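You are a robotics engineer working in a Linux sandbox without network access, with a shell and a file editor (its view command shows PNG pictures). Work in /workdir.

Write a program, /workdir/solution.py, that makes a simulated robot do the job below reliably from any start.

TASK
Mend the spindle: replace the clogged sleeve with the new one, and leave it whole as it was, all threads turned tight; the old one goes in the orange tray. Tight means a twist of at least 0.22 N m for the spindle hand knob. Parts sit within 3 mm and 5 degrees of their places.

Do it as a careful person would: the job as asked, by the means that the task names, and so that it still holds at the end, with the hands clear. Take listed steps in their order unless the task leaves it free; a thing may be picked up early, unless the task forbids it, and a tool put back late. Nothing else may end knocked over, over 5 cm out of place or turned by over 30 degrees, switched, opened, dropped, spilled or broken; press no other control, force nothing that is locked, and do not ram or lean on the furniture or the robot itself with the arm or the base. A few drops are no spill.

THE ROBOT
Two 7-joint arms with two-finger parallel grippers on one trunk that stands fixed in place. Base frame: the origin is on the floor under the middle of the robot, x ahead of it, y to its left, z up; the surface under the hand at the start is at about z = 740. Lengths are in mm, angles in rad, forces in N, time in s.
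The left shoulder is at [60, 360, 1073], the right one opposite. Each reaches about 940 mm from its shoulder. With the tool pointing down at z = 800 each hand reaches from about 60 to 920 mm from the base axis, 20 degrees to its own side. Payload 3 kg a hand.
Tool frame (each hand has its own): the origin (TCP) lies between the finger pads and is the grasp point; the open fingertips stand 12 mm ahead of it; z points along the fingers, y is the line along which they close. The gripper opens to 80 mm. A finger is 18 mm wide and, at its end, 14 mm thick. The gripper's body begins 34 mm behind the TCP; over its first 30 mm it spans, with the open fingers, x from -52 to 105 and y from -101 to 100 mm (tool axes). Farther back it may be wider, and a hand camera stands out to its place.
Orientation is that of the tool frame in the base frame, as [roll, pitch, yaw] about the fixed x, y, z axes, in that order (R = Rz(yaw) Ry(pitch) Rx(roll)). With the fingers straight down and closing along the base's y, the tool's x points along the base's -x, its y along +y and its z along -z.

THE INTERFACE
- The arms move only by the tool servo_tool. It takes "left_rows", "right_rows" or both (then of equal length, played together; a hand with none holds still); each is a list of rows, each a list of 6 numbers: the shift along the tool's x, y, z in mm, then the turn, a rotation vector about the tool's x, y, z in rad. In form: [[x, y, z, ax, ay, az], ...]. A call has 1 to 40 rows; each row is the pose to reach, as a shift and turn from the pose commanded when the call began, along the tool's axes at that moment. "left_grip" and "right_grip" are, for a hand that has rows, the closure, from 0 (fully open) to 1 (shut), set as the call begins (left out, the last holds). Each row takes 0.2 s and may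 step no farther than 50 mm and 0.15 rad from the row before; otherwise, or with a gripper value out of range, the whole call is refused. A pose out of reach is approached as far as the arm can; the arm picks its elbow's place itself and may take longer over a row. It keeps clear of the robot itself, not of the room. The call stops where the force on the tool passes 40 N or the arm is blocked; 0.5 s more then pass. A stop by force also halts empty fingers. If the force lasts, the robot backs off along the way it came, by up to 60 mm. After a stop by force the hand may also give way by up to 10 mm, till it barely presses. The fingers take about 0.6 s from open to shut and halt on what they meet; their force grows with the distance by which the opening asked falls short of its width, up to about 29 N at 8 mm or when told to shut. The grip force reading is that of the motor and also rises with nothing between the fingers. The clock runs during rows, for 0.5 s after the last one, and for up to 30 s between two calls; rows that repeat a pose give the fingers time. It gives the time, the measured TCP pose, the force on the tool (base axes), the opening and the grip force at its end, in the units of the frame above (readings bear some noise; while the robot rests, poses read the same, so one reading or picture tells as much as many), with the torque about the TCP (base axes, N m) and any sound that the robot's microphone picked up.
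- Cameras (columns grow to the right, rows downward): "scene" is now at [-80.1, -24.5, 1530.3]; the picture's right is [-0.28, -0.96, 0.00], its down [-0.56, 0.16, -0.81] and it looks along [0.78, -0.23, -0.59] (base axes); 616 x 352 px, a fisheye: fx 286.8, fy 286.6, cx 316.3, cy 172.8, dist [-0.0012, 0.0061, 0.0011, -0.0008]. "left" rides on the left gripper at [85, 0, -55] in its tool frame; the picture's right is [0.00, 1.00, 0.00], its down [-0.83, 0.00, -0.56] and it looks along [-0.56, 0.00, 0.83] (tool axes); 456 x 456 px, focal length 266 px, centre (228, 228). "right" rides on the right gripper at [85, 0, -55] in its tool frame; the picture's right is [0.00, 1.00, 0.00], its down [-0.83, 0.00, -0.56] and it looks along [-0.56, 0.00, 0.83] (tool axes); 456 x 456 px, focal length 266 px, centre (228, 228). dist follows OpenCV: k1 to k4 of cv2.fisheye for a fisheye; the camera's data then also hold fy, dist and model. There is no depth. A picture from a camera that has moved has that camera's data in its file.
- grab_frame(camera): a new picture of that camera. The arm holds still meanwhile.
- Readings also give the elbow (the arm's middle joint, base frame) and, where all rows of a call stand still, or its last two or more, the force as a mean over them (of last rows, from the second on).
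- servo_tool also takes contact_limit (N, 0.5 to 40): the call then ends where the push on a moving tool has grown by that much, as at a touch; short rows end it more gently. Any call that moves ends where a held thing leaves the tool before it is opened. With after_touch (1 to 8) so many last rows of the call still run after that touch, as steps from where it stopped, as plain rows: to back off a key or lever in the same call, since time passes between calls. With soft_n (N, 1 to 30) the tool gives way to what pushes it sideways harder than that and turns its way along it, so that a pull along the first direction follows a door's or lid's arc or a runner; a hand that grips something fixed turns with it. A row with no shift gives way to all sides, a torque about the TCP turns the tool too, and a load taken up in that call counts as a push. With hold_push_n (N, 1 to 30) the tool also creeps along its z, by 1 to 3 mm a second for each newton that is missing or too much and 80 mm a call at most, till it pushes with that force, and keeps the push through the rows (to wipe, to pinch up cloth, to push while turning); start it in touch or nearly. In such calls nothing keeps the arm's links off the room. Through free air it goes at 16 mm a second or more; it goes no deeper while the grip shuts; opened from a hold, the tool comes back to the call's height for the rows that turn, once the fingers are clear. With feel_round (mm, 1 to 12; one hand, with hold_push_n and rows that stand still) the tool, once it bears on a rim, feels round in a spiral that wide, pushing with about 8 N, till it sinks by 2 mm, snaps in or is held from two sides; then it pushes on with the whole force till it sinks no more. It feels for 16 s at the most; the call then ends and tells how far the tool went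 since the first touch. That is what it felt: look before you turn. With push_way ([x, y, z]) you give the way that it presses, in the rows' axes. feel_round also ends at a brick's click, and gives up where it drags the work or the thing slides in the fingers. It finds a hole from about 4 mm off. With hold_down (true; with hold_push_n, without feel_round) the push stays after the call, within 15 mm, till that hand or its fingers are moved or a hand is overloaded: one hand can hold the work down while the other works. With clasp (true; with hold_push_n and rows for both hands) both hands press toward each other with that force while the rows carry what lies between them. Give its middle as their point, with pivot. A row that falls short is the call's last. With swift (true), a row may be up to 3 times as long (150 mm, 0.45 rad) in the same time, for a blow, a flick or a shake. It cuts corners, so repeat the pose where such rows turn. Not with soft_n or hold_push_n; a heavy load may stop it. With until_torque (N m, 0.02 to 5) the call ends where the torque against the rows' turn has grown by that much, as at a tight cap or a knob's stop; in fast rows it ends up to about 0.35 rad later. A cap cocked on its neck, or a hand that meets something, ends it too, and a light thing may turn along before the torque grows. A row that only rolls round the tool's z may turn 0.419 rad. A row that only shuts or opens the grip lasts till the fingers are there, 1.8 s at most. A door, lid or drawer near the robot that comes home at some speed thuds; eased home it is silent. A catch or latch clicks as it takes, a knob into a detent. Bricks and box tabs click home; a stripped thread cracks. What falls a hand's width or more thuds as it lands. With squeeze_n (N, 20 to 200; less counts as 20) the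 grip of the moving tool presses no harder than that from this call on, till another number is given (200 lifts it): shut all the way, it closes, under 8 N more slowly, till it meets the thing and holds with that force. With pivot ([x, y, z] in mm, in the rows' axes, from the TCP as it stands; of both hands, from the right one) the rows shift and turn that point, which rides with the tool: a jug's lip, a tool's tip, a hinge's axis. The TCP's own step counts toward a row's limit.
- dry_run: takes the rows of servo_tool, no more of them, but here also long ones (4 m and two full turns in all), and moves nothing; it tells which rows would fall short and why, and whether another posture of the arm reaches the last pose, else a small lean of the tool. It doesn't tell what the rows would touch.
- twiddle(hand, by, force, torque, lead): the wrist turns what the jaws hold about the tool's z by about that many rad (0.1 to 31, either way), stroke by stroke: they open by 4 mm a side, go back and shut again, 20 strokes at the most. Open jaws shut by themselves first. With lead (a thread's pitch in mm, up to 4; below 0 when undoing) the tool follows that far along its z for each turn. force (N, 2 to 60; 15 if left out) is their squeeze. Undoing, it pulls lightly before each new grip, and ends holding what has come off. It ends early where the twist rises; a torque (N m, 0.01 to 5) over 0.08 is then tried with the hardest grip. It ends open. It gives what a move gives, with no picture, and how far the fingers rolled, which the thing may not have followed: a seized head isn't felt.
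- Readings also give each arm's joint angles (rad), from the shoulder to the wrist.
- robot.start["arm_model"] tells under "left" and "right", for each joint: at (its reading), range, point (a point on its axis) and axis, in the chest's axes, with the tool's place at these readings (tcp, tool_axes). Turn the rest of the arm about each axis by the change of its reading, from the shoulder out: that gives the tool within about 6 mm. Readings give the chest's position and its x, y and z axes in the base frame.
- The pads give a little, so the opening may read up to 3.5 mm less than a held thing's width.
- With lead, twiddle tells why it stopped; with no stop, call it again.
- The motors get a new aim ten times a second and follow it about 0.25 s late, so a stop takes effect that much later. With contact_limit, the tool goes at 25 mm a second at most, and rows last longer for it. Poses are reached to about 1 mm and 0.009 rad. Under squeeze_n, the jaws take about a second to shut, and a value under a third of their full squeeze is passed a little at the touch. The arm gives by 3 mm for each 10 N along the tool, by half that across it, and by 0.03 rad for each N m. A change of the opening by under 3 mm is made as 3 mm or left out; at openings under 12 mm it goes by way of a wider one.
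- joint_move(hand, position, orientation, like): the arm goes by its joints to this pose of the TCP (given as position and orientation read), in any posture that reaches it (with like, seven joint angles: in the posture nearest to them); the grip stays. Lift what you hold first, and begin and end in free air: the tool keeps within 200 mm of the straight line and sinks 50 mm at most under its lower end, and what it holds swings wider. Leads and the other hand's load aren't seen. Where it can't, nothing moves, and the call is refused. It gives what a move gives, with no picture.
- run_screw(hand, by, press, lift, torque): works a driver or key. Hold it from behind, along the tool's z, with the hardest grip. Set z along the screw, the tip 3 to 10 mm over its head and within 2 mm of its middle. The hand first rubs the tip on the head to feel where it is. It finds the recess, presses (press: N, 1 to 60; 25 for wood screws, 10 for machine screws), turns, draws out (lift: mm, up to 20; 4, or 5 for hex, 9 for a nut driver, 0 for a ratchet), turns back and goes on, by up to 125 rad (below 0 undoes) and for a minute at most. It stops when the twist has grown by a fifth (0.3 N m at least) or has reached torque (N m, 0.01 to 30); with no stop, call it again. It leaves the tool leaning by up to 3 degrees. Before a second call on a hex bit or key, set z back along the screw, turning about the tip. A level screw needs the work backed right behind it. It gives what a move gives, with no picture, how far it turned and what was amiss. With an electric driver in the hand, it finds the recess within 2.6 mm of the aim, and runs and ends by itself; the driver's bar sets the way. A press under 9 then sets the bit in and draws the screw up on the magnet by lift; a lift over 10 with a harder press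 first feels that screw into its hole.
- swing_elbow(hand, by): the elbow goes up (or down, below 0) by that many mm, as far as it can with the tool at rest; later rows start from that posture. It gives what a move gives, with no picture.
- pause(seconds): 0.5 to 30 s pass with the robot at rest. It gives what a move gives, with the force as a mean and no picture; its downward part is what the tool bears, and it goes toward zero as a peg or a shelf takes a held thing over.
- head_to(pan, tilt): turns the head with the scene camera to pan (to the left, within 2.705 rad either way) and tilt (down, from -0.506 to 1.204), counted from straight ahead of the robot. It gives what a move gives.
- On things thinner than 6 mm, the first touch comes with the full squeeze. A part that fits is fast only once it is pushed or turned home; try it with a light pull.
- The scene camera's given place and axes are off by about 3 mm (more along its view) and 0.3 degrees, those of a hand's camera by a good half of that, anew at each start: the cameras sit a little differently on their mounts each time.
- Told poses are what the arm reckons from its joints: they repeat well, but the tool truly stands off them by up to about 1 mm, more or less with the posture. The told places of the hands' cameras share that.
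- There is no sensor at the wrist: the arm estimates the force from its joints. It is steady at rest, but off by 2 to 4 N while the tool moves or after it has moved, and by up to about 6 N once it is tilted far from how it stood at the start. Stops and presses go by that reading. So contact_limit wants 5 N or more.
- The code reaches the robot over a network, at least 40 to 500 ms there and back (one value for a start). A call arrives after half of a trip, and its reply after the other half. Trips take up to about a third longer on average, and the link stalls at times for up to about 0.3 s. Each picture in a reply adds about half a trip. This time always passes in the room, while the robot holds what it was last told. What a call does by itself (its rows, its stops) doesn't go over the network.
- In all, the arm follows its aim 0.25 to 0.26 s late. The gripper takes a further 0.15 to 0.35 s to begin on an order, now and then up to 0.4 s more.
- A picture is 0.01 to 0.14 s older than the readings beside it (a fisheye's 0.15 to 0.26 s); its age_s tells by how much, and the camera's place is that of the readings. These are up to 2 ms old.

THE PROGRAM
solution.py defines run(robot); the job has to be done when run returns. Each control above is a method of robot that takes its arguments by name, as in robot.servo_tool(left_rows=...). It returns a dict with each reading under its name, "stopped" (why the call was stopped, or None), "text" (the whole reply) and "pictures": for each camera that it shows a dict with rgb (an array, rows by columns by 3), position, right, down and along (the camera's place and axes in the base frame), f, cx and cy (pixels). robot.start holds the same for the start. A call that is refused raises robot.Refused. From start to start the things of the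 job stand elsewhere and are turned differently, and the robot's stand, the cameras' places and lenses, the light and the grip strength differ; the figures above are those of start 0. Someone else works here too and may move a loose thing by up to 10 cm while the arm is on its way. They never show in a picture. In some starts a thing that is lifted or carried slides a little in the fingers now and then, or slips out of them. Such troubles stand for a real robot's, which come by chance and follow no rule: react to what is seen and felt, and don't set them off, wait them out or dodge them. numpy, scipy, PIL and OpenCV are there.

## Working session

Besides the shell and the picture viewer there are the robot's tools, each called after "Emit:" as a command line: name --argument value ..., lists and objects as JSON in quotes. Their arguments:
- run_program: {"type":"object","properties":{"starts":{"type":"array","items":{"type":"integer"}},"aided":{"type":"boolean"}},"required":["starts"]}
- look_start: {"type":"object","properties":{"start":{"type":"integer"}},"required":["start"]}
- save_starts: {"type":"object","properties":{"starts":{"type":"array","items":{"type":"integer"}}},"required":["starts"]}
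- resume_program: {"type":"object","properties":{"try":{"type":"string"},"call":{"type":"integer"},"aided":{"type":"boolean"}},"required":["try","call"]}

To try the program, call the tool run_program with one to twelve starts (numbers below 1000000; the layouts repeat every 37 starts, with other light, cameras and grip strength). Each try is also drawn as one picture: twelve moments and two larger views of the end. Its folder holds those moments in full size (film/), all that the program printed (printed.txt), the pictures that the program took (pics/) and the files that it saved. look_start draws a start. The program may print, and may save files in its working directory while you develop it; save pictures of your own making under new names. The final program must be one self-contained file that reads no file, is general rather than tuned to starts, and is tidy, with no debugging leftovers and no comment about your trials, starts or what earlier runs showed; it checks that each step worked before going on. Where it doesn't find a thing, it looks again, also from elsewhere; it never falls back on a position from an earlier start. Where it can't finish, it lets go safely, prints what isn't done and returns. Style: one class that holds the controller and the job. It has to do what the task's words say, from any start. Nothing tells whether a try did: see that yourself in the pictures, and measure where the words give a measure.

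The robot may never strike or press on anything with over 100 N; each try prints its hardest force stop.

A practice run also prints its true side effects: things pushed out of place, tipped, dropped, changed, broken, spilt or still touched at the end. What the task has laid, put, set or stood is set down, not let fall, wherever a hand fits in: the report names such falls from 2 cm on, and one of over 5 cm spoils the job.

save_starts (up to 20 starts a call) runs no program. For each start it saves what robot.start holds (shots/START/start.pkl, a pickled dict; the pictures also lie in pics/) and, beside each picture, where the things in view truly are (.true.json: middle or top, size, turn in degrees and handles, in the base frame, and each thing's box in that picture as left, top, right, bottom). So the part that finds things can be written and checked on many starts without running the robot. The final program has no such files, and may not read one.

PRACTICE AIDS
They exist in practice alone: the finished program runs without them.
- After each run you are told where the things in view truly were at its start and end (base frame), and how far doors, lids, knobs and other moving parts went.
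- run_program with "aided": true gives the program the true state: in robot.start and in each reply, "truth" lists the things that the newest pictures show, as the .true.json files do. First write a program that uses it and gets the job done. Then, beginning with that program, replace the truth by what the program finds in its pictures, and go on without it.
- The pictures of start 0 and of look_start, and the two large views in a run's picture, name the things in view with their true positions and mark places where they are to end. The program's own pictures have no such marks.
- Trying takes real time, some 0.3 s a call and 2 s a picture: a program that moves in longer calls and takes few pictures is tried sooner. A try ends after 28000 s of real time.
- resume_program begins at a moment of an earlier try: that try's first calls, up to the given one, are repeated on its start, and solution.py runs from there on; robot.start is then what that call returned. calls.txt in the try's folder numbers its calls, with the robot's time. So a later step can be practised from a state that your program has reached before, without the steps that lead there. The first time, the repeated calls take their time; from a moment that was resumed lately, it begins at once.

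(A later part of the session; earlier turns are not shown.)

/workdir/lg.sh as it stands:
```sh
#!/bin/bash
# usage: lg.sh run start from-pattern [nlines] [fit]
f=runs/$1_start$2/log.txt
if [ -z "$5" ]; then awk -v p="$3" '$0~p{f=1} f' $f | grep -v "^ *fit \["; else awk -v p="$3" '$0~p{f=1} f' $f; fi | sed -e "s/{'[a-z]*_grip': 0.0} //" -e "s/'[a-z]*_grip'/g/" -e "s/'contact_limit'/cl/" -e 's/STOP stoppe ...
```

Emit:
run_program --starts '[2,45,73,1,82,110]' --aided true

```text
start 2: the program ran to its end; ended at 150 s after 93 calls; force stops 0; side effects: sleeve new broken; sleeve new is still touched; picture: runs/018_start2/film.png
truly, at the start (base frame, mm): sanding spindle stand middle [592.0, -48.0, 800.0], turned -140.0 degrees; new sleeve middle [674.0, 287.0, 773.0], turned 124.0 degrees; top flange middle [592.0, -48.0, 827.0], turned -140.0 degrees; brass spacing collar middle [592.0, -48.0, 842.0], turned -140.0 degrees; spindle hand knob middle [592.0, -48.0, 863.0], turned -140.0 degrees; clogged sleeve middle [592.0, -48.0, 791.0], turned -140.0 degrees; scrap tray top [604.0, -359.0, 744.0], turned -75.0 degrees; orange tray middle [604.0, -359.0, 757.0], turned -75.0 degrees; sleeve board middle [600.0, 240.0, 745.0], turned -90.0 degrees
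truly, at the end (base frame, mm): sanding spindle stand middle [592.0, -48.0, 800.0], turned -140.0 degrees; new sleeve middle [673.0, 286.0, 773.0], turned 129.0 degrees; top flange middle [592.0, -48.0, 827.0], turned -140.0 degrees; spindle hand knob middle [592.0, -48.0, 863.0], turned -140.0 degrees; clogged sleeve middle [592.0, -48.0, 791.0], turned -140.0 degrees; scrap tray top [604.0, -359.0, 744.0], turned -75.0 degrees; sleeve board middle [600.0, 240.0, 745.0], turned -90.0 degrees; spindle leaflet middle [833.0, -135.0, 873.0], turned -87.0 degrees
cpu 3

start 45: the program ran to its end; ended at 158 s after 93 calls; force stops 0; side effects: sleeve new broken; sleeve new is still touched; picture: runs/018_start45/film.png
truly, at the start (base frame, mm): sanding spindle stand middle [703.0, 72.0, 800.0], turned 74.0 degrees; new sleeve middle [677.0, -170.0, 778.0], turned 89.0 degrees; top flange middle [703.0, 72.0, 827.0], turned 74.0 degrees; brass spacing collar middle [703.0, 72.0, 842.0], turned 74.0 degrees; spindle hand knob middle [703.0, 72.0, 863.0], turned 74.0 degrees; clogged sleeve middle [703.0, 72.0, 791.0], turned 74.0 degrees; scrap tray top [701.0, 329.0, 744.0], turned 114.0 degrees; spindle leaflet middle [436.0, 147.0, 873.0], turned 102.0 degrees; orange tray middle [701.0, 329.0, 757.0], turned 114.0 degrees; blue cloth middle [377.0, 508.0, 759.0], its own corners [[423.0, 461.0, 741.0], [466.0, 532.0, 759.0], [284.0, 551.0, 741.0], [287.0, 407.0, 741.0]], 27% lying open; sleeve board middle [677.0, -170.0, 745.0], turned 89.0 degrees
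truly, at the end (base frame, mm): sanding spindle stand middle [703.0, 72.0, 800.0], turned 74.0 degrees; new sleeve middle [676.0, -169.0, 779.0], turned 90.0 degrees; top flange middle [703.0, 72.0, 827.0], turned 74.0 degrees; spindle hand knob middle [703.0, 72.0, 863.0], turned 74.0 degrees; clogged sleeve middle [703.0, 72.0, 791.0], turned 74.0 degrees; scrap tray top [701.0, 329.0, 744.0], turned 114.0 degrees; sleeve board middle [677.0, -170.0, 745.0], turned 89.0 degrees; blue cloth middle [377.0, 508.0, 759.0], its own corners [[423.0, 461.0, 741.0], [466.0, 532.0, 759.0], [284.0, 551.0, 741.0], [287.0, 407.0, 741.0]], 27% lying open; spindle leaflet middle [436.0, 147.0, 873.0], turned 102.0 degrees
cpu 3

start 73: the program ran to its end; ended at 122 s after 95 calls; force stops 0; side effects: sleeve new broken; sleeve new is still touched; picture: runs/018_start73/film.png
truly, at the start (base frame, mm): sanding spindle stand middle [630.0, 76.0, 800.0], turned -89.0 degrees; new sleeve middle [700.0, 240.0, 778.0], turned -90.0 degrees; top flange middle [630.0, 76.0, 827.0], turned -89.0 degrees; brass spacing collar middle [630.0, 76.0, 842.0], turned -89.0 degrees; spindle hand knob middle [630.0, 76.0, 863.0], turned -89.0 degrees; clogged sleeve middle [630.0, 76.0, 791.0], turned -89.0 degrees; scrap tray top [645.0, -289.0, 744.0], turned -101.0 degrees; sleeve board middle [700.0, 240.0, 745.0], turned -90.0 degrees; orange tray middle [645.0, -289.0, 757.0], turned -101.0 degrees
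truly, at the end (base frame, mm): sanding spindle stand middle [630.0, 76.0, 800.0], turned -89.0 degrees; new sleeve middle [700.0, 240.0, 779.0], turned -89.0 degrees; top flange middle [630.0, 76.0, 827.0], turned -89.0 degrees; spindle hand knob middle [630.0, 76.0, 863.0], turned -89.0 degrees; clogged sleeve middle [630.0, 76.0, 791.0], turned -89.0 degrees; scrap tray top [645.0, -289.0, 744.0], turned -101.0 degrees; sleeve board middle [700.0, 240.0, 745.0], turned -90.0 degrees; spindle leaflet middle [900.0, 15.0, 873.0], turned -86.0 degrees
cpu 3

start 1: the program ran to its end; ended at 130 s after 93 calls; force stops 0; side effects: sleeve new broken; sleeve new is still touched; picture: runs/018_start1/film.png
truly, at the start (base frame, mm): sanding spindle stand middle [801.0, -53.0, 800.0], turned 87.0 degrees; new sleeve middle [680.0, -293.0, 775.0], turned 20.0 degrees; top flange middle [801.0, -53.0, 827.0], turned 87.0 degrees; brass spacing collar middle [801.0, -53.0, 842.0], turned 87.0 degrees; spindle hand knob middle [801.0, -53.0, 863.0], turned 87.0 degrees; clogged sleeve middle [801.0, -53.0, 791.0], turned 87.0 degrees; scrap tray top [817.0, 285.0, 744.0], turned 80.0 degrees; spindle leaflet middle [540.0, 26.0, 873.0], turned 91.0 degrees; sleeve board middle [748.0, -268.0, 745.0], turned 94.0 degrees; blue cloth middle [427.0, 408.0, 759.0], its own corners [[473.0, 361.0, 741.0], [516.0, 432.0, 759.0], [334.0, 451.0, 741.0], [337.0, 307.0, 741.0]], 27% lying open; orange tray middle [817.0, 285.0, 757.0], turned 80.0 degrees
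truly, at the end (base frame, mm): sanding spindle stand middle [801.0, -53.0, 800.0], turned 87.0 degrees; new sleeve middle [668.0, -294.0, 773.0], turned 13.0 degrees; top flange middle [801.0, -53.0, 827.0], turned 87.0 degrees; spindle hand knob middle [801.0, -53.0, 863.0], turned 87.0 degrees; clogged sleeve middle [801.0, -53.0, 791.0], turned 87.0 degrees; scrap tray top [817.0, 285.0, 744.0], turned 80.0 degrees; sleeve board middle [748.0, -268.0, 745.0], turned 94.0 degrees; spindle leaflet middle [540.0, 26.0, 873.0], turned 91.0 degrees; blue cloth middle [427.0, 408.0, 759.0], its own corners [[473.0, 361.0, 741.0], [516.0, 432.0, 759.0], [334.0, 451.0, 741.0], [337.0, 307.0, 741.0]], 27% lying open
cpu 3

start 82: the program ran to its end; ended at 123 s after 93 calls; force stops 0; side effects: sleeve new broken; sleeve new is still touched; picture: runs/018_start82/film.png
truly, at the start (base frame, mm): sanding spindle stand middle [703.0, 72.0, 800.0], turned 74.0 degrees; new sleeve middle [677.0, -170.0, 778.0], turned 89.0 degrees; top flange middle [703.0, 72.0, 827.0], turned 74.0 degrees; brass spacing collar middle [703.0, 72.0, 842.0], turned 74.0 degrees; spindle hand knob middle [703.0, 72.0, 863.0], turned 74.0 degrees; clogged sleeve middle [703.0, 72.0, 791.0], turned 74.0 degrees; scrap tray top [701.0, 329.0, 744.0], turned 114.0 degrees; spindle leaflet middle [436.0, 147.0, 873.0], turned 102.0 degrees; sleeve board middle [677.0, -170.0, 745.0], turned 89.0 degrees; orange tray middle [701.0, 329.0, 757.0], turned 114.0 degrees
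truly, at the end (base frame, mm): sanding spindle stand middle [703.0, 72.0, 800.0], turned 74.0 degrees; new sleeve middle [678.0, -170.0, 779.0], turned 90.0 degrees; top flange middle [703.0, 72.0, 827.0], turned 74.0 degrees; spindle hand knob middle [703.0, 72.0, 863.0], turned 74.0 degrees; clogged sleeve middle [703.0, 72.0, 791.0], turned 74.0 degrees; scrap tray top [701.0, 329.0, 744.0], turned 114.0 degrees; sleeve board middle [677.0, -170.0, 745.0], turned 89.0 degrees; blue cloth middle [377.0, 508.0, 759.0], its own corners [[423.0, 461.0, 741.0], [466.0, 532.0, 759.0], [284.0, 551.0, 741.0], [287.0, 407.0, 741.0]], 27% lying open; spindle leaflet middle [436.0, 147.0, 873.0], turned 102.0 degrees
cpu 3

start 110: the program ran to its end; ended at 125 s after 93 calls; force stops 0; side effects: sleeve new broken; sleeve new is still touched; picture: runs/018_start110/film.png
truly, at the start (base frame, mm): sanding spindle stand middle [630.0, 76.0, 800.0], turned -89.0 degrees; new sleeve middle [700.0, 240.0, 778.0], turned -90.0 degrees; top flange middle [630.0, 76.0, 827.0], turned -89.0 degrees; brass spacing collar middle [630.0, 76.0, 842.0], turned -89.0 degrees; spindle hand knob middle [630.0, 76.0, 863.0], turned -89.0 degrees; clogged sleeve middle [630.0, 76.0, 791.0], turned -89.0 degrees; scrap tray top [645.0, -289.0, 744.0], turned -101.0 degrees; sleeve board middle [700.0, 240.0, 745.0], turned -90.0 degrees; orange tray middle [645.0, -289.0, 757.0], turned -101.0 degrees; spindle leaflet middle [900.0, 15.0, 873.0], turned -86.0 degrees
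truly, at the end (base frame, mm): sanding spindle stand middle [630.0, 76.0, 800.0], turned -89.0 degrees; new sleeve middle [702.0, 240.0, 779.0], turned -89.0 degrees; top flange middle [630.0, 76.0, 827.0], turned -89.0 degrees; spindle hand knob middle [630.0, 76.0, 863.0], turned -89.0 degrees; clogged sleeve middle [630.0, 76.0, 791.0], turned -89.0 degrees; scrap tray top [645.0, -289.0, 744.0], turned -101.0 degrees; sleeve board middle [700.0, 240.0, 745.0], turned -90.0 degrees; spindle leaflet middle [900.0, 15.0, 873.0], turned -86.0 degrees
cpu 3
```

```bash
cd /workdir && for s in 2 45 73 1 82 110; do echo == $s; grep XX runs/018_start$s/log.txt | sed 's/^ *XX //' | paste - - - | cut -c1-150; done
```

```text
== 2
51 w 51.1 f 0.0 	up w 51.1 f 0.0 	truth [674.0, 286.0, 782.0] 13
50 w 50.4 f 2.0 	up w 50.4 f 0.8 	truth [674.0, 286.0, 788.0] 15
49.5 w 50.0 f 2.0 	up w 50.0 f 2.1 	truth [674.0, 286.0, 788.0] 15
49 w 50.0 f 2.8 	up w 50.0 f 2.8 	truth [674.0, 286.0, 788.0] 15
48.5 w 49.3 f 11.6 	up w 49.7 f 4.0 	truth [674.0, 287.0, 788.0] 15
48 w 49.7 f 5.3 	up w 49.7 f 6.1 	truth [674.0, 287.0, 788.0] 15
47 w 49.3 f 8.9 	up w 49.3 f 7.9 	truth [673.0, 287.0, 788.0] 15
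46 w 49.3 f 11.6 	up w 49.3 f 11.7 	truth [674.0, 286.0, 788.0] 15
45 w 49.0 f 14.5 	up w 49.0 f 14.4 	truth [673.0, 286.0, 788.0] 15
s20 w 49.0 f 16.7 	up w 49.0 f 17.0 	truth [673.0, 286.0, 788.0] 15
s23 w 48.6 f 19.6 	up w 48.6 f 20.1 	truth [673.0, 287.0, 788.0] 15
s26 w 47.9 f 21.1 	up w 47.9 f 20.5 	truth [673.0, 287.0, 788.0] 15
s200 w 44.3 f 26.5 crack	up w 44.3 f 26.6 	truth [673.0, 287.0, 788.0] 15
== 45
51 w 51.0 f 0.1 	up w 51.0 f 0.0 	truth [676.0, -169.0, 778.0] 0
50 w 50.5 f 1.0 	up w 50.5 f 2.1 	truth [676.0, -169.0, 794.0] 0
49.5 w 50.3 f 2.2 	up w 50.3 f 2.4 	truth [676.0, -169.0, 794.0] 0
49 w 50.0 f 4.4 	up w 50.0 f 4.9 	truth [676.0, -169.0, 793.0] 0
48.5 w 49.7 f 8.6 	up w 49.8 f 6.4 	truth [676.0, -169.0, 793.0] 0
48 w 49.8 f 6.1 	up w 49.8 f 6.3 	truth [676.0, -169.0, 793.0] 0
47 w 49.5 f 9.6 	up w 49.5 f 9.2 	truth [676.0, -169.0, 793.0] 0
46 w 49.3 f 13.2 	up w 49.3 f 12.0 	truth [676.0, -169.0, 793.0] 0
45 w 49.0 f 17.9 	up w 48.9 f 17.7 	truth [676.0, -169.0, 793.0] 0
s20 w 49.0 f 18.3 	up w 48.9 f 17.8 	truth [676.0, -169.0, 793.0] 0
s23 w 48.2 f 19.7 	up w 48.2 f 19.5 	truth [676.0, -169.0, 793.0] 0
s26 w 47.0 f 21.1 	up w 46.9 f 21.0 	truth [676.0, -169.0, 793.0] 0
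s200 w 42.4 f 27.7 crack	up w 42.4 f 28.2 	truth [676.0, -169.0, 793.0] 0
== 73
51 w 51.1 f 0.0 	up w 51.1 f 0.0 	truth [700.0, 240.0, 778.0] 0
50 w 50.4 f 1.3 	up w 50.4 f 0.9 	truth [700.0, 240.0, 793.0] 0
49.5 w 50.0 f 2.6 	up w 50.0 f 3.4 	truth [701.0, 241.0, 794.0] 0
49 w 50.0 f 3.3 	up w 50.0 f 3.8 	truth [700.0, 240.0, 794.0] 0
48.5 w 49.7 f 6.0 	up w 49.7 f 5.7 	truth [700.0, 240.0, 794.0] 0
48 w 49.7 f 7.4 	up w 49.7 f 6.4 	truth [700.0, 240.0, 794.0] 0
47 w 49.7 f 10.3 	up w 49.3 f 10.4 	truth [701.0, 241.0, 793.0] 0
46 w 49.3 f 13.8 	up w 49.3 f 13.5 	truth [700.0, 240.0, 793.0] 0
45 w 49.0 f 17.4 	up w 49.0 f 17.1 	truth [700.0, 241.0, 794.0] 0
s20 w 49.0 f 21.0 	up w 48.6 f 20.8 	truth [701.0, 240.0, 794.0] 0
s23 w 48.6 f 19.8 	up w 48.6 f 19.9 	truth [700.0, 240.0, 794.0] 0
s26 w 48.6 f 24.0 	up w 48.6 f 23.6 	truth [701.0, 240.0, 794.0] 0
s200 w 43.6 f 32.1 crack	up w 43.6 f 32.1 	truth [700.0, 240.0, 794.0] 0
== 1
51 w 51.0 f 0.2 	up w 51.0 f 0.1 	truth [680.0, -294.0, 775.0] 22
50 w 46.5 f 27.9 	up w 50.2 f 0.1 	truth [680.0, -294.0, 775.0] 22
49.5 w 49.1 f 0.0 	up w 49.1 f 0.1 	truth [680.0, -294.0, 775.0] 22
49 w 49.1 f 0.0 	up w 49.1 f 0.0 	truth [680.0, -294.0, 775.0] 22
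48.5 w 48.4 f 0.5 	up w 48.4 f 0.6 	truth [680.0, -294.0, 790.0] 21
48 w 48.4 f 0.4 	up w 48.4 f 0.0 	truth [669.0, -291.0, 773.0] 14
47 w 44.3 f 30.2 crack	up w 44.3 f 29.8 	truth [669.0, -294.0, 788.0] 15
46 w 46.4 f 0.4 	up w 46.3 f 0.1 	truth [667.0, -293.0, 773.0] 13
45 w 42.8 f 33.0 	up w 42.6 f 32.6 	truth [667.0, -293.0, 788.0] 14
s20 w 43.2 f 19.2 	up w 43.2 f 20.0 	truth [667.0, -293.0, 788.0] 14
s23 w 43.2 f 19.9 	up w 43.2 f 20.1 	truth [667.0, -293.0, 787.0] 14
s26 w 43.0 f 24.2 	up w 43.0 f 23.9 	truth [667.0, -294.0, 788.0] 14
s200 w 39.6 f 36.6 	up w 39.6 f 37.2 	truth [668.0, -294.0, 788.0] 14
== 82
51 w 50.9 f 0.1 	up w 50.9 f 0.1 	truth [678.0, -171.0, 778.0] 0
50 w 50.4 f 1.9 	up w 50.4 f 1.5 	truth [677.0, -171.0, 794.0] 0
49.5 w 50.2 f 2.9 	up w 50.2 f 3.4 	truth [678.0, -170.0, 793.0] 0
49 w 48.5 f 0.0 	up w 48.5 f 0.2 	truth [678.0, -170.0, 778.0] 0
48.5 w 48.5 f 0.0 	up w 48.5 f 0.0 	truth [678.0, -170.0, 778.0] 0
48 w 48.0 f 1.3 	up w 48.0 f 2.0 	truth [678.0, -170.0, 793.0] 0
47 w 47.8 f 2.2 	up w 47.8 f 2.6 	truth [678.0, -170.0, 794.0] 0
46 w 47.3 f 5.5 	up w 47.3 f 6.0 	truth [678.0, -170.0, 793.0] 0
45 w 47.0 f 9.2 	up w 47.0 f 9.5 	truth [678.0, -170.0, 793.0] 0
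s20 w 46.3 f 20.9 	up w 46.3 f 21.1 	truth [678.0, -170.0, 793.0] 0
s23 w 46.3 f 20.5 	up w 46.3 f 20.4 	truth [678.0, -170.0, 793.0] 0
s26 w 45.8 f 22.5 	up w 45.8 f 22.7 	truth [678.0, -170.0, 793.0] 0
s200 w 40.6 f 30.1 crack	up w 40.6 f 29.7 	truth [678.0, -170.0, 793.0] 0
== 110
51 w 51.0 f 0.0 	up w 51.0 f 0.0 	truth [701.0, 239.0, 778.0] 0
50 w 50.5 f 1.5 	up w 50.5 f 1.2 	truth [701.0, 239.0, 794.0] 0
49.5 w 50.2 f 2.5 	up w 50.2 f 2.0 	truth [702.0, 239.0, 793.0] 0
49 w 50.2 f 3.2 	up w 50.2 f 2.8 	truth [701.0, 239.0, 793.0] 0
48.5 w 49.9 f 5.8 	up w 49.9 f 4.8 	truth [702.0, 239.0, 794.0] 0
48 w 49.6 f 5.9 	up w 49.6 f 5.3 	truth [701.0, 239.0, 793.0] 0
47 w 49.6 f 7.8 	up w 49.6 f 7.7 	truth [702.0, 239.0, 793.0] 0
46 w 49.3 f 10.6 	up w 49.3 f 10.6 	truth [702.0, 239.0, 793.0] 0
45 w 49.0 f 14.0 	up w 49.0 f 13.8 	truth [701.0, 239.0, 793.0] 0
s20 w 48.7 f 17.5 	up w 48.7 f 18.3 	truth [701.0, 239.0, 794.0] 0
s23 w 48.7 f 22.0 	up w 48.1 f 19.6 	truth [702.0, 240.0, 793.0] 0
s26 w 47.3 f 23.2 	up w 46.7 f 22.0 	truth [702.0, 240.0, 793.0] 0
s200 w 44.4 f 25.3 crack	up w 44.4 f 25.4 	truth [702.0, 239.0, 793.0] 0
```

```bash
cd /workdir && ./lg.sh 018 1 "XX 51" 62 | grep -v -E "look|XX" ; echo; ./lg.sh 018 82 "XX 49.5" 22 | grep -v -E "look|XX";  ./lg.sh 018 2 "XX 49 " 22 | grep -v -E "look|XX"
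```

```text
#31 t58 r 4r  [669.4, -294.6, 817.1] tw -0.88 F [0.0, 0.3, -0.9] Tz -0.06 w 51.0  
#33 t60 r 4r  [669.1, -294.5, 802.6] tw -0.88 F [-0.5, 0.4, 0.4] Tz 0.06 w 51.0  
#34 t61 r 1r {g: 0.25} [669.1, -294.6, 802.4] tw -0.88 F [-0.7, 0.4, 0.4] Tz 0.06 w 60.1  
#35 t62 r 1r {g: 0.375} [669.1, -294.6, 802.5] tw -0.88 F [-0.8, 0.6, 0.4] Tz 0.06 w 46.5 STOP stopped in row 1 (right hand): the held thing left the tool; the commanded 
#36 t63 r 3r  [669.1, -294.6, 816.4] tw -0.88 F [-2.4, 0.5, -0.3] Tz 0.0 w 50.2  
#38 t65 r 4r  [668.9, -294.5, 802.1] tw -0.88 F [-2.2, -1.0, 1.1] Tz 0.08 w 50.2  
#39 t66 r 1r {g: 0.25} [669.0, -294.6, 802.1] tw -0.88 F [-2.1, -0.9, 0.9] Tz 0.08 w 60.2  
#40 t67 r 1r {g: 0.38125} [669.0, -294.6, 802.1] tw -0.88 F [-2.1, -1.0, 0.8] Tz 0.08 w 49.1  
#41 t68 r 4r  [669.1, -294.4, 816.8] tw -0.88 F [-2.1, 1.1, -0.5] Tz 0.1 w 49.1  
#43 t70 r 4r  [669.8, -294.5, 801.6] tw -0.88 F [-3.0, -0.3, 1.2] Tz 0.2 w 49.1  
#44 t71 r 1r {g: 0.25} [669.8, -294.4, 801.4] tw -0.88 F [-2.8, -0.3, 1.4] Tz 0.21 w 60.2  
#45 t72 r 1r {g: 0.38749999999999996} [669.7, -294.4, 801.4] tw -0.88 F [-2.8, -0.2, 1.4] Tz 0.19 w 49.1  
#46 t74 r 4r  [669.7, -294.4, 816.8] tw -0.88 F [-3.0, 1.5, -1.1] Tz 0.08 w 49.1  
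#48 t75 r 4r  [669.2, -294.3, 801.3] tw -0.88 F [-3.0, 1.0, 1.3] Tz 0.14 w 49.1  
#49 t76 r 1r {g: 0.25} [669.2, -294.2, 801.4] tw -0.88 F [-3.0, 1.2, 1.0] Tz 0.14 w 60.2  
#50 t77 r 1r {g: 0.39375000000000004} [669.2, -294.3, 801.4] tw -0.88 F [-3.1, 1.2, 1.0] Tz 0.14 w 48.4  
#51 t79 r 4r  [669.5, -294.4, 816.8] tw -0.88 F [-2.8, 1.7, -0.5] Tz 0.04 w 48.4  
#53 t80 r 4r  [668.9, -294.1, 802.1] tw -0.88 F [-2.4, 1.5, 1.1] Tz 0.23 w 48.4  
#54 t82 r 1r {g: 0.25} [668.9, -294.1, 802.1] tw -0.88 F [-2.5, 1.4, 1.4] Tz 0.22 w 60.3  
#55 t83 r 1r {g: 0.4} [668.9, -294.1, 802.1] tw -0.88 F [-2.5, 1.3, 1.3] Tz 0.22 w 48.4  
#56 t84 r 4r  [668.9, -294.1, 816.8] tw -0.88 F [-1.4, 1.5, -1.0] Tz 0.19 w 48.4  
#58 t86 r 4r  [669.6, -294.4, 801.7] tw -0.88 F [-2.6, 0.5, 0.7] Tz 0.12 w 48.4  
#59 t87 r 1r {g: 0.25} [669.7, -294.3, 801.7] tw -0.88 F [-2.6, 0.6, 0.7] Tz 0.13 w 60.3  
#60 t88 r 1r {g: 0.4125} [669.7, -294.3, 801.7] tw -0.88 F [-2.7, 0.5, 0.8] Tz 0.13 w 44.3  heard: crack
#61 t90 r 4r  [669.4, -294.3, 816.7] tw -0.88 F [-2.7, 0.8, 0.0] Tz 0.04 w 44.3  
#63 t91 r 4r  [669.4, -294.1, 801.5] tw -0.88 F [-1.6, -0.1, 2.3] Tz 0.11 w 44.3  
#64 t92 r 1r {g: 0.25} [669.4, -294.1, 801.4] tw -0.88 F [-1.5, -0.1, 1.7] Tz 0.13 w 60.3  
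#65 t98 r 1r {g: 0.42500000000000004} [669.4, -294.1, 801.4] tw -0.88 F [-1.8, 0.0, 1.9] Tz 0.13 w 46.4  
#66 t100 r 4r  [669.4, -294.2, 816.7] tw -0.88 F [-3.0, 1.2, -1.5] Tz 0.12 w 46.3  
#68 t101 r 4r  [669.1, -294.1, 801.5] tw -0.88 F [-3.1, 0.6, 1.6] Tz 0.11 w 46.3  

#41 t66 r 4r  [678.9, -169.1, 822.1] tw -0.04 F [0.3, 0.9, -1.3] Tz -0.01 w 50.2  
#43 t68 r 4r  [679.4, -168.9, 806.7] tw -0.04 F [0.1, 0.0, 0.2] Tz -0.04 w 50.4  
#44 t69 r 1r {g: 0.25} [679.4, -168.9, 806.7] tw -0.04 F [0.2, 0.0, 0.4] Tz -0.04 w 60.2  
#45 t71 r 1r {g: 0.38749999999999996} [679.4, -168.9, 806.7] tw -0.04 F [0.0, 0.2, 0.1] Tz 0.01 w 48.5 STOP stopped in row 1 (right hand): the held thing left the tool; t
#46 t72 r 4r  [678.3, -168.8, 821.9] tw -0.04 F [-0.6, 0.6, -0.8] Tz -0.19 w 48.5  
#48 t74 r 4r  [678.8, -169.4, 806.6] tw -0.04 F [-0.1, -0.4, -1.1] Tz 0.01 w 48.5  
#49 t75 r 1r {g: 0.25} [678.9, -169.6, 806.4] tw -0.04 F [0.0, -0.4, -1.1] Tz -0.01 w 59.5  
#50 t76 r 1r {g: 0.39375000000000004} [678.9, -169.6, 806.4] tw -0.04 F [0.0, -0.4, -1.1] Tz 0.0 w 48.5  
#51 t78 r 4r  [678.5, -169.4, 821.5] tw -0.04 F [-0.7, 0.4, -0.8] Tz -0.04 w 48.5  
#53 t79 r 4r  [679.2, -169.3, 807.0] tw -0.04 F [-0.7, 0.3, -0.1] Tz 0.11 w 48.5  
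#46 t86 l 4r  [679.3, 288.9, 814.8] tw -0.20 F [0.6, 0.6, -2.0] Tz -0.26 w 50.0  
#48 t88 l 4r  [679.5, 289.4, 799.4] tw -0.20 F [0.6, 1.4, -0.9] Tz -0.08 w 50.0  
#49 t90 l 1r {g: 0.25} [679.5, 289.4, 799.5] tw -0.20 F [0.5, 1.5, -0.7] Tz -0.08 w 60.1  
#50 t91 l 1r {g: 0.39375000000000004} [679.5, 289.4, 799.4] tw -0.20 F [0.7, 1.4, -0.6] Tz -0.07 w 49.3  
#51 t93 l 4r  [680.0, 289.6, 814.7] tw -0.20 F [0.4, 1.3, -1.7] Tz -0.26 w 49.7  
#53 t95 l 4r  [679.9, 289.0, 799.3] tw -0.20 F [0.8, 0.5, 0.0] Tz -0.12 w 49.7  
#54 t96 l 1r {g: 0.25} [679.9, 289.5, 799.3] tw -0.21 F [1.1, 0.8, -0.5] Tz -0.05 w 59.8  
#55 t98 l 1r {g: 0.4} [679.9, 289.5, 799.3] tw -0.21 F [1.4, 0.1, -1.1] Tz -0.08 w 49.7  
#56 t99 l 4r  [679.8, 289.8, 814.1] tw -0.21 F [0.5, 1.6, -3.0] Tz -0.18 w 49.7  
#58 t102 l 4r  [679.4, 289.7, 799.6] tw -0.21 F [0.3, 0.9, -1.2] Tz -0.09 w 49.7  
```

```bash
cd /workdir; W=135 ./lg.sh 017 1 "> unscrew" 400 | grep -v -E "look|^> (regrip|turn_knob)|^< (turn_knob|sight_sp|sight_seated)" | sed -n '1,16p;52,135p'
```

```text
> unscrew 
#43 t78 r 1r {g: 0.275} [801.4, -53.4, 871.7] tw -0.19 F [-1.8, 2.3, -0.5] Tz 0.23 w 57.6  
#44 t80 r 6r  [801.1, -53.6, 872.2] tw -2.28 F [-1.2, 1.6, 0.1] Tz 0.15 w 57.6  
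#46 t81 r 1r  [801.2, -53.5, 871.6] tw -2.28 F [-1.8, 1.9, 0.2] Tz 0.19 w 57.6  
#47 t83 r 1r {g: 1.0} [801.3, -53.4, 871.6] tw -2.28 F [-3.6, 0.9, 2.2] Tz 0.14 w 36.7  
< regrip_knob -0.01
#48 t86 r 11r {'hold_push_n': 15} [801.4, -53.4, 871.8] tw -1.24 F [-6.6, -0.6, 15.7] Tz 0.12 w 36.7  
#49 t86 r 1r  [801.4, -53.4, 871.8] tw -1.24 F [-6.4, -0.4, 15.6] Tz 0.1 w 36.7  
#50 t89 r 10r  [801.2, -53.6, 872.4] tw 2.65 F [-4.9, -0.2, 15.7] Tz 0.07 w 36.7  
#51 t91 r 1r {g: 0.275} [801.1, -53.6, 872.3] tw 2.65 F [-1.8, 1.8, 0.1] Tz 0.11 w 57.6  
#52 t94 r 14r  [801.0, -53.0, 860.8] tw -2.58 F [-2.8, -0.9, 0.7] Tz 0.32 w 57.6  
#54 t95 r 1r  [801.3, -53.0, 872.7] tw -2.58 F [-1.1, 1.5, 0.9] Tz 0.06 w 57.6  
#55 t97 r 1r {g: 1.0} [801.2, -53.0, 873.1] tw -2.58 F [-3.0, 1.4, 1.4] Tz 0.03 w 36.7  
< regrip_knob 0.83
#56 t100 r 14r  [801.4, -53.1, 874.4] tw 2.65 F [-2.0, 1.9, 0.6] Tz 0.15 w 36.7  
#57 t102 r 1r {g: 0.275} [801.4, -53.1, 874.3] tw 2.65 F [-2.0, 0.8, -0.1] Tz 0.11 w 57.6  
> knob_is_free 
#91 t154 r 2r  [801.2, -53.0, 879.4] tw 2.66 F [2.6, 1.0, -6.4] Tz 0.16 w 36.7  
#92 t155 r 2r  [801.2, -53.0, 879.4] tw 2.66 F [0.8, 0.2, -1.8] Tz 0.17 w 36.7  
< knob_is_free False
#93 t156 r 1r {g: 0.275} [800.5, -53.1, 879.1] tw 2.65 F [-1.3, 0.2, 0.4] Tz 0.09 w 57.6  
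#94 t160 r 14r  [800.2, -52.7, 879.3] tw -2.59 F [-0.8, 0.7, -1.0] Tz 0.16 w 57.6  
#96 t161 r 1r  [800.6, -54.0, 879.7] tw -2.57 F [-1.6, 2.4, -1.2] Tz 0.14 w 57.6  
#97 t162 r 1r  [801.6, -52.9, 879.4] tw -2.57 F [-2.5, 1.6, -1.4] Tz 0.12 w 57.6  
#98 t163 r 1r  [800.3, -52.9, 877.6] tw -2.56 F [-1.8, 1.2, 0.1] Tz 0.18 w 57.6  
#99 t163 r 1r  [801.9, -54.2, 879.1] tw -2.56 F [-2.2, 1.5, -0.4] Tz 0.13 w 57.6  
#100 t164 r 1r  [800.5, -53.3, 878.2] tw -2.57 F [-3.0, -0.7, -1.0] Tz 0.21 w 57.6  
#101 t166 r 1r {g: 1.0} [801.2, -53.1, 878.8] tw -2.57 F [-2.4, 1.3, -0.4] Tz 0.15 w 36.7  
< regrip_knob 7.28
#102 t169 r 14r  [801.3, -52.6, 880.1] tw 2.65 F [-8.1, -2.0, 0.7] Tz 0.1 w 36.7  
> knob_is_free 
#103 t170 r 2r  [801.4, -52.7, 880.2] tw 2.65 F [-6.6, -1.4, -3.6] Tz 0.1 w 36.7  
#104 t171 r 2r  [801.3, -52.6, 880.1] tw 2.65 F [-8.0, -2.5, 0.2] Tz 0.15 w 36.7  
< knob_is_free False
#105 t173 r 1r {g: 0.275} [801.2, -52.6, 880.1] tw 2.65 F [-1.4, 0.8, -0.8] Tz 0.17 w 57.6  
#106 t176 r 14r  [800.7, -53.6, 879.9] tw -2.59 F [-1.6, 1.2, -1.0] Tz 0.2 w 57.6  
#108 t178 r 1r  [800.6, -52.6, 879.8] tw -2.58 F [-2.1, 0.9, -0.2] Tz 0.21 w 57.6  
#109 t178 r 1r  [800.6, -52.6, 879.9] tw -2.58 F [-2.2, 0.8, -0.3] Tz 0.21 w 57.6  
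#110 t179 r 1r  [800.3, -52.0, 880.3] tw -2.58 F [-2.7, 1.2, -0.7] Tz 0.17 w 57.6  
#111 t180 r 1r  [800.5, -52.2, 880.3] tw -2.58 F [-2.6, 1.2, -1.1] Tz 0.17 w 57.6  
#112 t181 r 1r  [800.8, -52.3, 880.6] tw -2.58 F [-2.7, 0.7, -1.2] Tz 0.29 w 57.6  
#113 t182 r 1r {g: 1.0} [800.8, -52.3, 880.5] tw -2.58 F [-0.4, 3.4, -1.0] Tz 0.3 w 36.7  
< regrip_knob 8.66
#114 t186 r 14r  [800.8, -52.5, 881.6] tw 2.65 F [-2.1, 0.0, 0.3] Tz 0.17 w 36.7  
> knob_is_free 
#115 t187 r 2r  [800.0, -52.5, 884.9] tw 2.64 F [-2.3, 0.9, 0.7] Tz 0.15 w 36.7  
< knob_is_free True
< sight_load (0.56,T[-1.9 -0.1 23.8][ 0.02 -0.   -1.  ])
#117 t188 r 2r  [800.2, -52.7, 895.3] tw 2.64 F [-2.4, 0.8, -2.1] Tz 0.2 w 36.7  
> put_aside right 
< sight_load (0.57,T[-5.3 -0.1 25.5][ 0.08 -0.   -1.  ])
< check_load True
> best_spot knob T[-3.6 -0.1 24.6][ 0.06 -0.   -1.  ] right 
< best_spot T[ 820. -180.  740.][0. 0. 1.]
> travel T[ 819.8 -182.1  794.8][ 0.   -0.06 -1.  ] 
#119 t190 r 2r  [800.7, -53.1, 919.7] tw 2.64 F [-2.1, -0.3, -2.3] Tz 0.12 w 36.7  
#120 t194 r 17r  [819.7, -182.6, 919.4] tw 0.56 F [-1.3, 2.2, -1.6] Tz 0.19 w 36.7  
#121 t196 r 6r  [819.2, -181.7, 794.4] tw 0.55 F [-0.4, 0.5, -0.8] Tz 0.09 w 36.7  
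< sight_load (0.59,T[-6.9 -0.  25.8][ 0.11 -0.   -0.99])
< check_load True
> set_down T[ 820. -180.  740.][0. 0. 1.] 
#124 t198 r 5r {cl: 8} [818.9, -183.0, 771.0] tw 0.55 F [-1.8, 1.2, 0.8] Tz 0.32 w 36.7  
#125 t200 r 6r {cl: 6} [819.3, -183.1, 764.1] tw 0.55 F [-2.0, -0.1, 0.1] Tz 0.3 w 36.7  
> let_go T[ 820. -180.  740.][0. 0. 1.] 
#126 t201 r 1r {g: 0.24} [819.2, -183.1, 764.1] tw 0.55 F [-2.1, -0.2, 0.6] Tz 0.3 w 60.6  
#127 t202 r 4r  [819.3, -182.8, 808.2] tw 0.55 F [-2.9, 1.7, -0.6] Tz 0.11 w 60.6  
< sight_part 5.06
> remove collar 
> take right collar True 
> travel T[800.6 -52.5 885. ][ 0.  0. -1.] 80 
#129 t204 r 3r [819.0, -183.5, 908.8] tw 0.55 F [-2.1, 1.2, -1.2] Tz 0.21 w 79.6  
#130 t205 r 5r [800.7, -52.6, 910.2] tw -0.19 F [0.0, -1.7, -0.9] Tz 0.21 w 79.6  
#131 t206 r 1r [800.3, -53.0, 885.4] tw -0.19 F [-1.5, 0.9, 0.8] Tz 0.18 w 79.6  
#133 t208 r 2r  [800.1, -52.0, 873.3] tw -0.19 F [-2.4, 1.6, 1.7] Tz 0.17 w 79.6  
#134 t208 r 1r  [801.2, -52.4, 873.1] tw -0.19 F [-2.3, 0.0, 1.7] Tz 0.19 w 79.6  
#135 t209 r 1r  [800.2, -51.9, 872.6] tw -0.19 F [-1.0, 0.0, 0.6] Tz 0.18 w 79.6  
#136 t210 r 1r  [800.3, -51.7, 873.0] tw -0.18 F [-1.2, 0.1, -0.9] Tz 0.24 w 79.6  
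#137 t211 r 1r  [801.1, -52.6, 873.6] tw -0.18 F [-1.6, 0.9, -2.5] Tz 0.2 w 79.6  
#138 t212 r 5r {cl: 9} [800.7, -52.7, 848.0] tw -0.18 F [-1.3, 0.7, 0.8] Tz 0.17 w 79.6  
#139 t213 r 1r  [800.7, -52.7, 848.1] tw -0.18 F [-1.0, 0.5, 0.8] Tz 0.16 w 79.6  
#140 t214 r 1r  [800.7, -52.7, 848.1] tw -0.18 F [-1.1, 0.5, 0.8] Tz 0.16 w 79.6  
#141 t215 r 1r  [800.8, -51.7, 848.3] tw -0.19 F [-1.3, 0.2, 0.0] Tz 0.13 w 79.6  
> close_on collar True 
#142 t217 r 1r {g: 1.0} [800.9, -51.9, 848.0] tw -0.18 F [-2.3, -0.5, -0.9] Tz 0.15 w 21.2  
< sight_load (0.51,T[ 0.8  0.1 14.2][-0.02  0.   -1.  ])
#144 t219 r 8r  [800.7, -51.7, 885.6] tw -0.19 F [-1.4, 1.6, 0.0] Tz 0.1 w 21.2  
> put_aside right 
< sight_load (0.76,T[ 0.5  0.1 13.9][-0.02  0.   -1.  ])
< check_load False
> best_spot collar T[ 0.6  0.1 14. ][ 0.  0. -1.] right 
< best_spot T[ 740. -150.  740.][0. 0. 1.]
> travel T[ 740.6 -149.8  784. ][-0.  0. -1.] 
#146 t222 r 2r  [800.6, -51.9, 911.1] tw -0.19 F [-2.0, 1.4, -0.2] Tz 0.12 w 21.2  
#147 t224 r 5r  [740.8, -149.5, 911.6] tw -0.56 F [-2.2, 0.1, -0.3] Tz 0.14 w 21.1  
#148 t226 r 6r  [741.0, -149.2, 785.1] tw -0.56 F [-2.8, 0.7, 0.1] Tz 0.13 w 21.1  
< sight_load (0.75,T[ 1.1 -0.  14.5][-0.02  0.   -1.  ])
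< check_load False
> set_down T[ 740. -150.  740.][0. 0. 1.] 
#151 t227 r 5r {cl: 8} [740.4, -149.3, 760.3] tw -0.56 F [-2.7, 0.2, 1.4] Tz 0.19 w 21.1  
#152 t229 r 6r {cl: 6} [740.8, -149.2, 753.6] tw -0.56 F [-2.9, 0.5, 2.9] Tz 0.29 w 21.1  
```

```bash
cd /workdir && W=200 ./lg.sh 017 1 "#115 t187" 32 fit | grep -E "look|fit" | sed 's/new sleeve e[^;]*;//'; for s in 2 45 73 1; do echo == $s; grep -E "look" runs/017_start$s/log.txt | sed -e 's/new sleeve e[^;]*;//' -e 's/old sleeve e[^;]*;//' -e 's/ yaw[-0-9.]*//g' -e 's/^ *//' | grep -E "knob|collar|flange" | tail -n +7 | cut -c1-150; done
```

```text
#116 look right  stand e[-0.4  0.5  0. ] tilt0 yaw88.0;  knob e[-0.3  0.6  0.6] tilt0 yaw-51.0;
fit ['knob'] q 0.56 [-1.35  0.02  0.96  0.   -0.82 -0.  ] 
fit ['knob'] q 0.19 [-0.98  0.1  -0.94 -0.    2.6  -0.  ] 
fit ['knob'] q 0.17 [ 1.    0.11 -0.08 -0.01 -4.82  0.  ] 
fit ['knob'] q 0.21 [-0.85  0.01  0.39  0.    3.47 -0.  ] 
fit ['knob'] q 0.49 [-2.69  0.06  1.31 -0.    2.01 -0.  ] 
#118 look right  stand e[-0.4  0.5  0. ] tilt0 yaw88.0;  knob e[-0.1  0.4 -0. ] tilt0 yaw-51.0;
fit ['knob'] q 0.57 [-2.08 -0.    1.84  0.   -3.27  0.  ] 
fit ['knob'] q 0.16 [-0.66 -0.   -1.23 -0.    3.32  0.  ] 
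fit ['knob'] q 0.14 [-0.14 -0.1   0.15  0.   -1.57 -0.  ] 
fit ['knob'] q 0.20 [-1.16 -0.01  0.19  0.    3.25  0.  ] 
fit ['knob'] q 0.52 [-1.82 -0.    0.81 -0.    3.19  0.  ] 
#122 look right  stand e[-0.4  0.5  0. ] tilt0 yaw88.0;  knob e[ 0.4  1.5 -1.8] tilt3 yaw180.0;
#123 look right  stand e[-0.4  0.5  0. ] tilt0 yaw88.0;  knob e[ 0.4  2.5 -1.8] tilt3 yaw180.0;
fit ['knob'] q 0.59 [-0.53  0.12  0.13 -0.   -0.87  0.  ] 
fit ['knob'] q 0.48 [ 0.19  0.06 -3.05 -0.   -3.74  0.  ] 
fit ['knob'] q 0.06 [-0.16  0.09 -0.16 -0.   -1.23 -0.  ] 
fit ['knob'] q 0.14 [ 0.24  0.07 -0.24 -0.   -2.46 -0.  ] 
fit ['knob'] q 0.59 [-1.01  0.12 -1.46 -0.    9.71 -0.  ] 
== 2
#46 look right  stand e[-0.1 -0.1  0. ] tilt0;  knob e[-0.2 -0.  -0.4] tilt0;
#113 look right  stand e[0.1 0.1 0. ] tilt0;  knob e[-0.4 -0.   0.6] tilt0;
#115 look right  stand e[0.1 0.1 0. ] tilt0;  knob e[0.3 0.6 0.5] tilt0;
#120 look right  stand e[0.1 0.1 0. ] tilt0;  knob e[ 2.2  2.2 -2.4] tilt3;
#121 look right  stand e[0.1 0.1 0. ] tilt0;  knob e[ 2.2  2.2 -2.4] tilt3;
#126 look right  stand e[0.1 0.1 0. ] tilt0;  knob e[4.  2.  0.5] tilt0;
#134 look right  stand e[ 0.  -0.1  0. ] tilt0;  collar e[-0.1  0.4 -0.8] tilt0;
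#136 look right  stand e[ 0.  -0.1  0. ] tilt0;  collar e[-0.7  1.1 -0.4] tilt0;
#140 look right  stand e[ 0.  -0.1  0. ] tilt0;  collar e[ 0.  -0.5  0. ] tilt0;
#141 look right  stand e[ 0.  -0.1  0. ] tilt0;  collar e[ 0.  -0.5  0. ] tilt0;
#157 look right  stand e[0.1 0.1 0. ] tilt0;  flange e[-0.3  0.1 -0.1] tilt0;
#159 look right  stand e[0.1 0.1 0. ] tilt0;  flange e[-0.5 -0.5  0.1] tilt0;
#163 look right  stand e[0.1 0.1 0. ] tilt0;  flange e[-1.5  0.   0.8] tilt1;
#164 look right  stand e[0.1 0.1 0. ] tilt0;  flange e[-1.5  0.   0.8] tilt1;
== 45
#43 look left  stand e[0.4 0.5 0. ] tilt0;  knob e[ 0.3  0.5 -0.5] tilt0;
#109 look left  stand e[ 0.5 -0.1  0. ] tilt0;  knob e[ 0.2 -0.3  0.5] tilt0;
#111 look left  stand e[ 0.5 -0.1  0. ] tilt0;  knob e[-0.1 -0.3 -0.4] tilt0;
#116 look left  stand e[ 0.5 -0.1  0. ] tilt0;  knob e[-1.1 -2.2 -1.4] tilt4;
#117 look left  stand e[ 0.5 -0.1  0. ] tilt0;  knob e[-2.1 -2.2 -1.4] tilt4;
#122 look left  stand e[ 0.5 -0.1  0. ] tilt0;  knob e[-4.  -3.   0.5] tilt0;
#131 look left  stand e[0.5 0.3 0. ] tilt0;  collar e[ 0.4 -0.1 -0.7] tilt0;
#133 look left  stand e[0.5 0.3 0. ] tilt0;  collar e[ 1.1  0.2 -0.2] tilt0;
#137 look left  stand e[0.5 0.3 0. ] tilt0;  collar e[ 0.6 -1.9 -0.8] tilt1;
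#138 look left  stand e[0.5 0.3 0. ] tilt0;  collar e[ 0.6 -1.9 -0.8] tilt1;
#143 look left  stand e[0.5 0.3 0. ] tilt0;  collar e[ 0.  -2.   0.4] tilt0;
#155 look left  stand e[0.4 0.1 0. ] tilt0;  flange e[ 0.7  0.4 -0. ] tilt0;
#157 look left  stand e[0.4 0.1 0. ] tilt0;  flange e[-0.4  0.4 -0.7] tilt0;
#161 look left  stand e[0.4 0.1 0. ] tilt0;  flange e[-0.1  0.5  0.7] tilt0;
#162 look left  stand e[0.4 0.1 0. ] tilt0;  flange e[-0.1  0.5  0.7] tilt0;
== 73
#134 look left  stand e[0.3 0.2 0. ] tilt0;  collar e[ 0.2 -0.  -0.8] tilt0;
#136 look left  stand e[0.3 0.2 0. ] tilt0;  collar e[ 0.  -0.2 -0.5] tilt0;
#140 look left  stand e[0.3 0.2 0. ] tilt0;  collar e[ 0.7 -0.2 -0.5] tilt0;
#141 look left  stand e[0.3 0.2 0. ] tilt0;  collar e[ 0.7 -0.2 -0.5] tilt0;
#159 look left  stand e[ 0.6 -0.4  0. ] tilt0;  flange e[ 0.1 -0.   0.4] tilt0;
#161 look left  stand e[ 0.6 -0.4  0. ] tilt0;  flange e[-0.2  0.6  1.1] tilt0;
#165 look left  stand e[ 0.6 -0.4  0. ] tilt0;  flange e[-0.4 -1.   1.4] tilt2;
#166 look left  stand e[ 0.6 -0.4  0. ] tilt0;  flange e[-1.4 -1.   1.4] tilt2;
#171 look left  stand e[ 0.6 -0.4  0. ] tilt0;  flange e[-2.   0.   0.6] tilt0;
== 1
#42 look right  stand e[ 0.3 -0.3  0. ] tilt0;  knob e[ 0.3 -0.4 -0.4] tilt0;
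#116 look right  stand e[-0.4  0.5  0. ] tilt0;  knob e[-0.3  0.6  0.6] tilt0;
#118 look right  stand e[-0.4  0.5  0. ] tilt0;  knob e[-0.1  0.4 -0. ] tilt0;
#122 look right  stand e[-0.4  0.5  0. ] tilt0;  knob e[ 0.4  1.5 -1.8] tilt3;
#123 look right  stand e[-0.4  0.5  0. ] tilt0;  knob e[ 0.4  2.5 -1.8] tilt3;
#128 look right  stand e[-0.4  0.5  0. ] tilt0;  knob e[0.  5.  0.5] tilt0;
#143 look right  stand e[-0.5  0.9  0. ] tilt0;  collar e[ 0.8  0.9 -0.6] tilt0;
#145 look right  stand e[-0.5  0.9  0. ] tilt0;  collar e[ 0.2  0.9 -1. ] tilt0;
#149 look right  stand e[-0.5  0.9  0. ] tilt0;  collar e[ 0.4  0.6 -0.5] tilt0;
#150 look right  stand e[-0.5  0.9  0. ] tilt0;  collar e[ 0.4  0.6 -0.5] tilt0;
#163 look right  stand e[-0.8  0.1  0. ] tilt0;  flange e[ 0.  -0.7 -0.7] tilt0;
#165 look right  stand e[-0.8  0.1  0. ] tilt0;  flange e[-0.4 -0.6  0.5] tilt0;
#169 look right  stand e[-0.8  0.1  0. ] tilt0;  flange e[ 0.2  0.6 -0.5] tilt0;
#170 look right  stand e[-0.8  0.1  0. ] tilt0;  flange e[ 0.2  0.6 -0.5] tilt0;
#175 look right  stand e[-0.8  0.1  0. ] tilt0;  flange e[-2.  -4.   0.6] tilt0;
```

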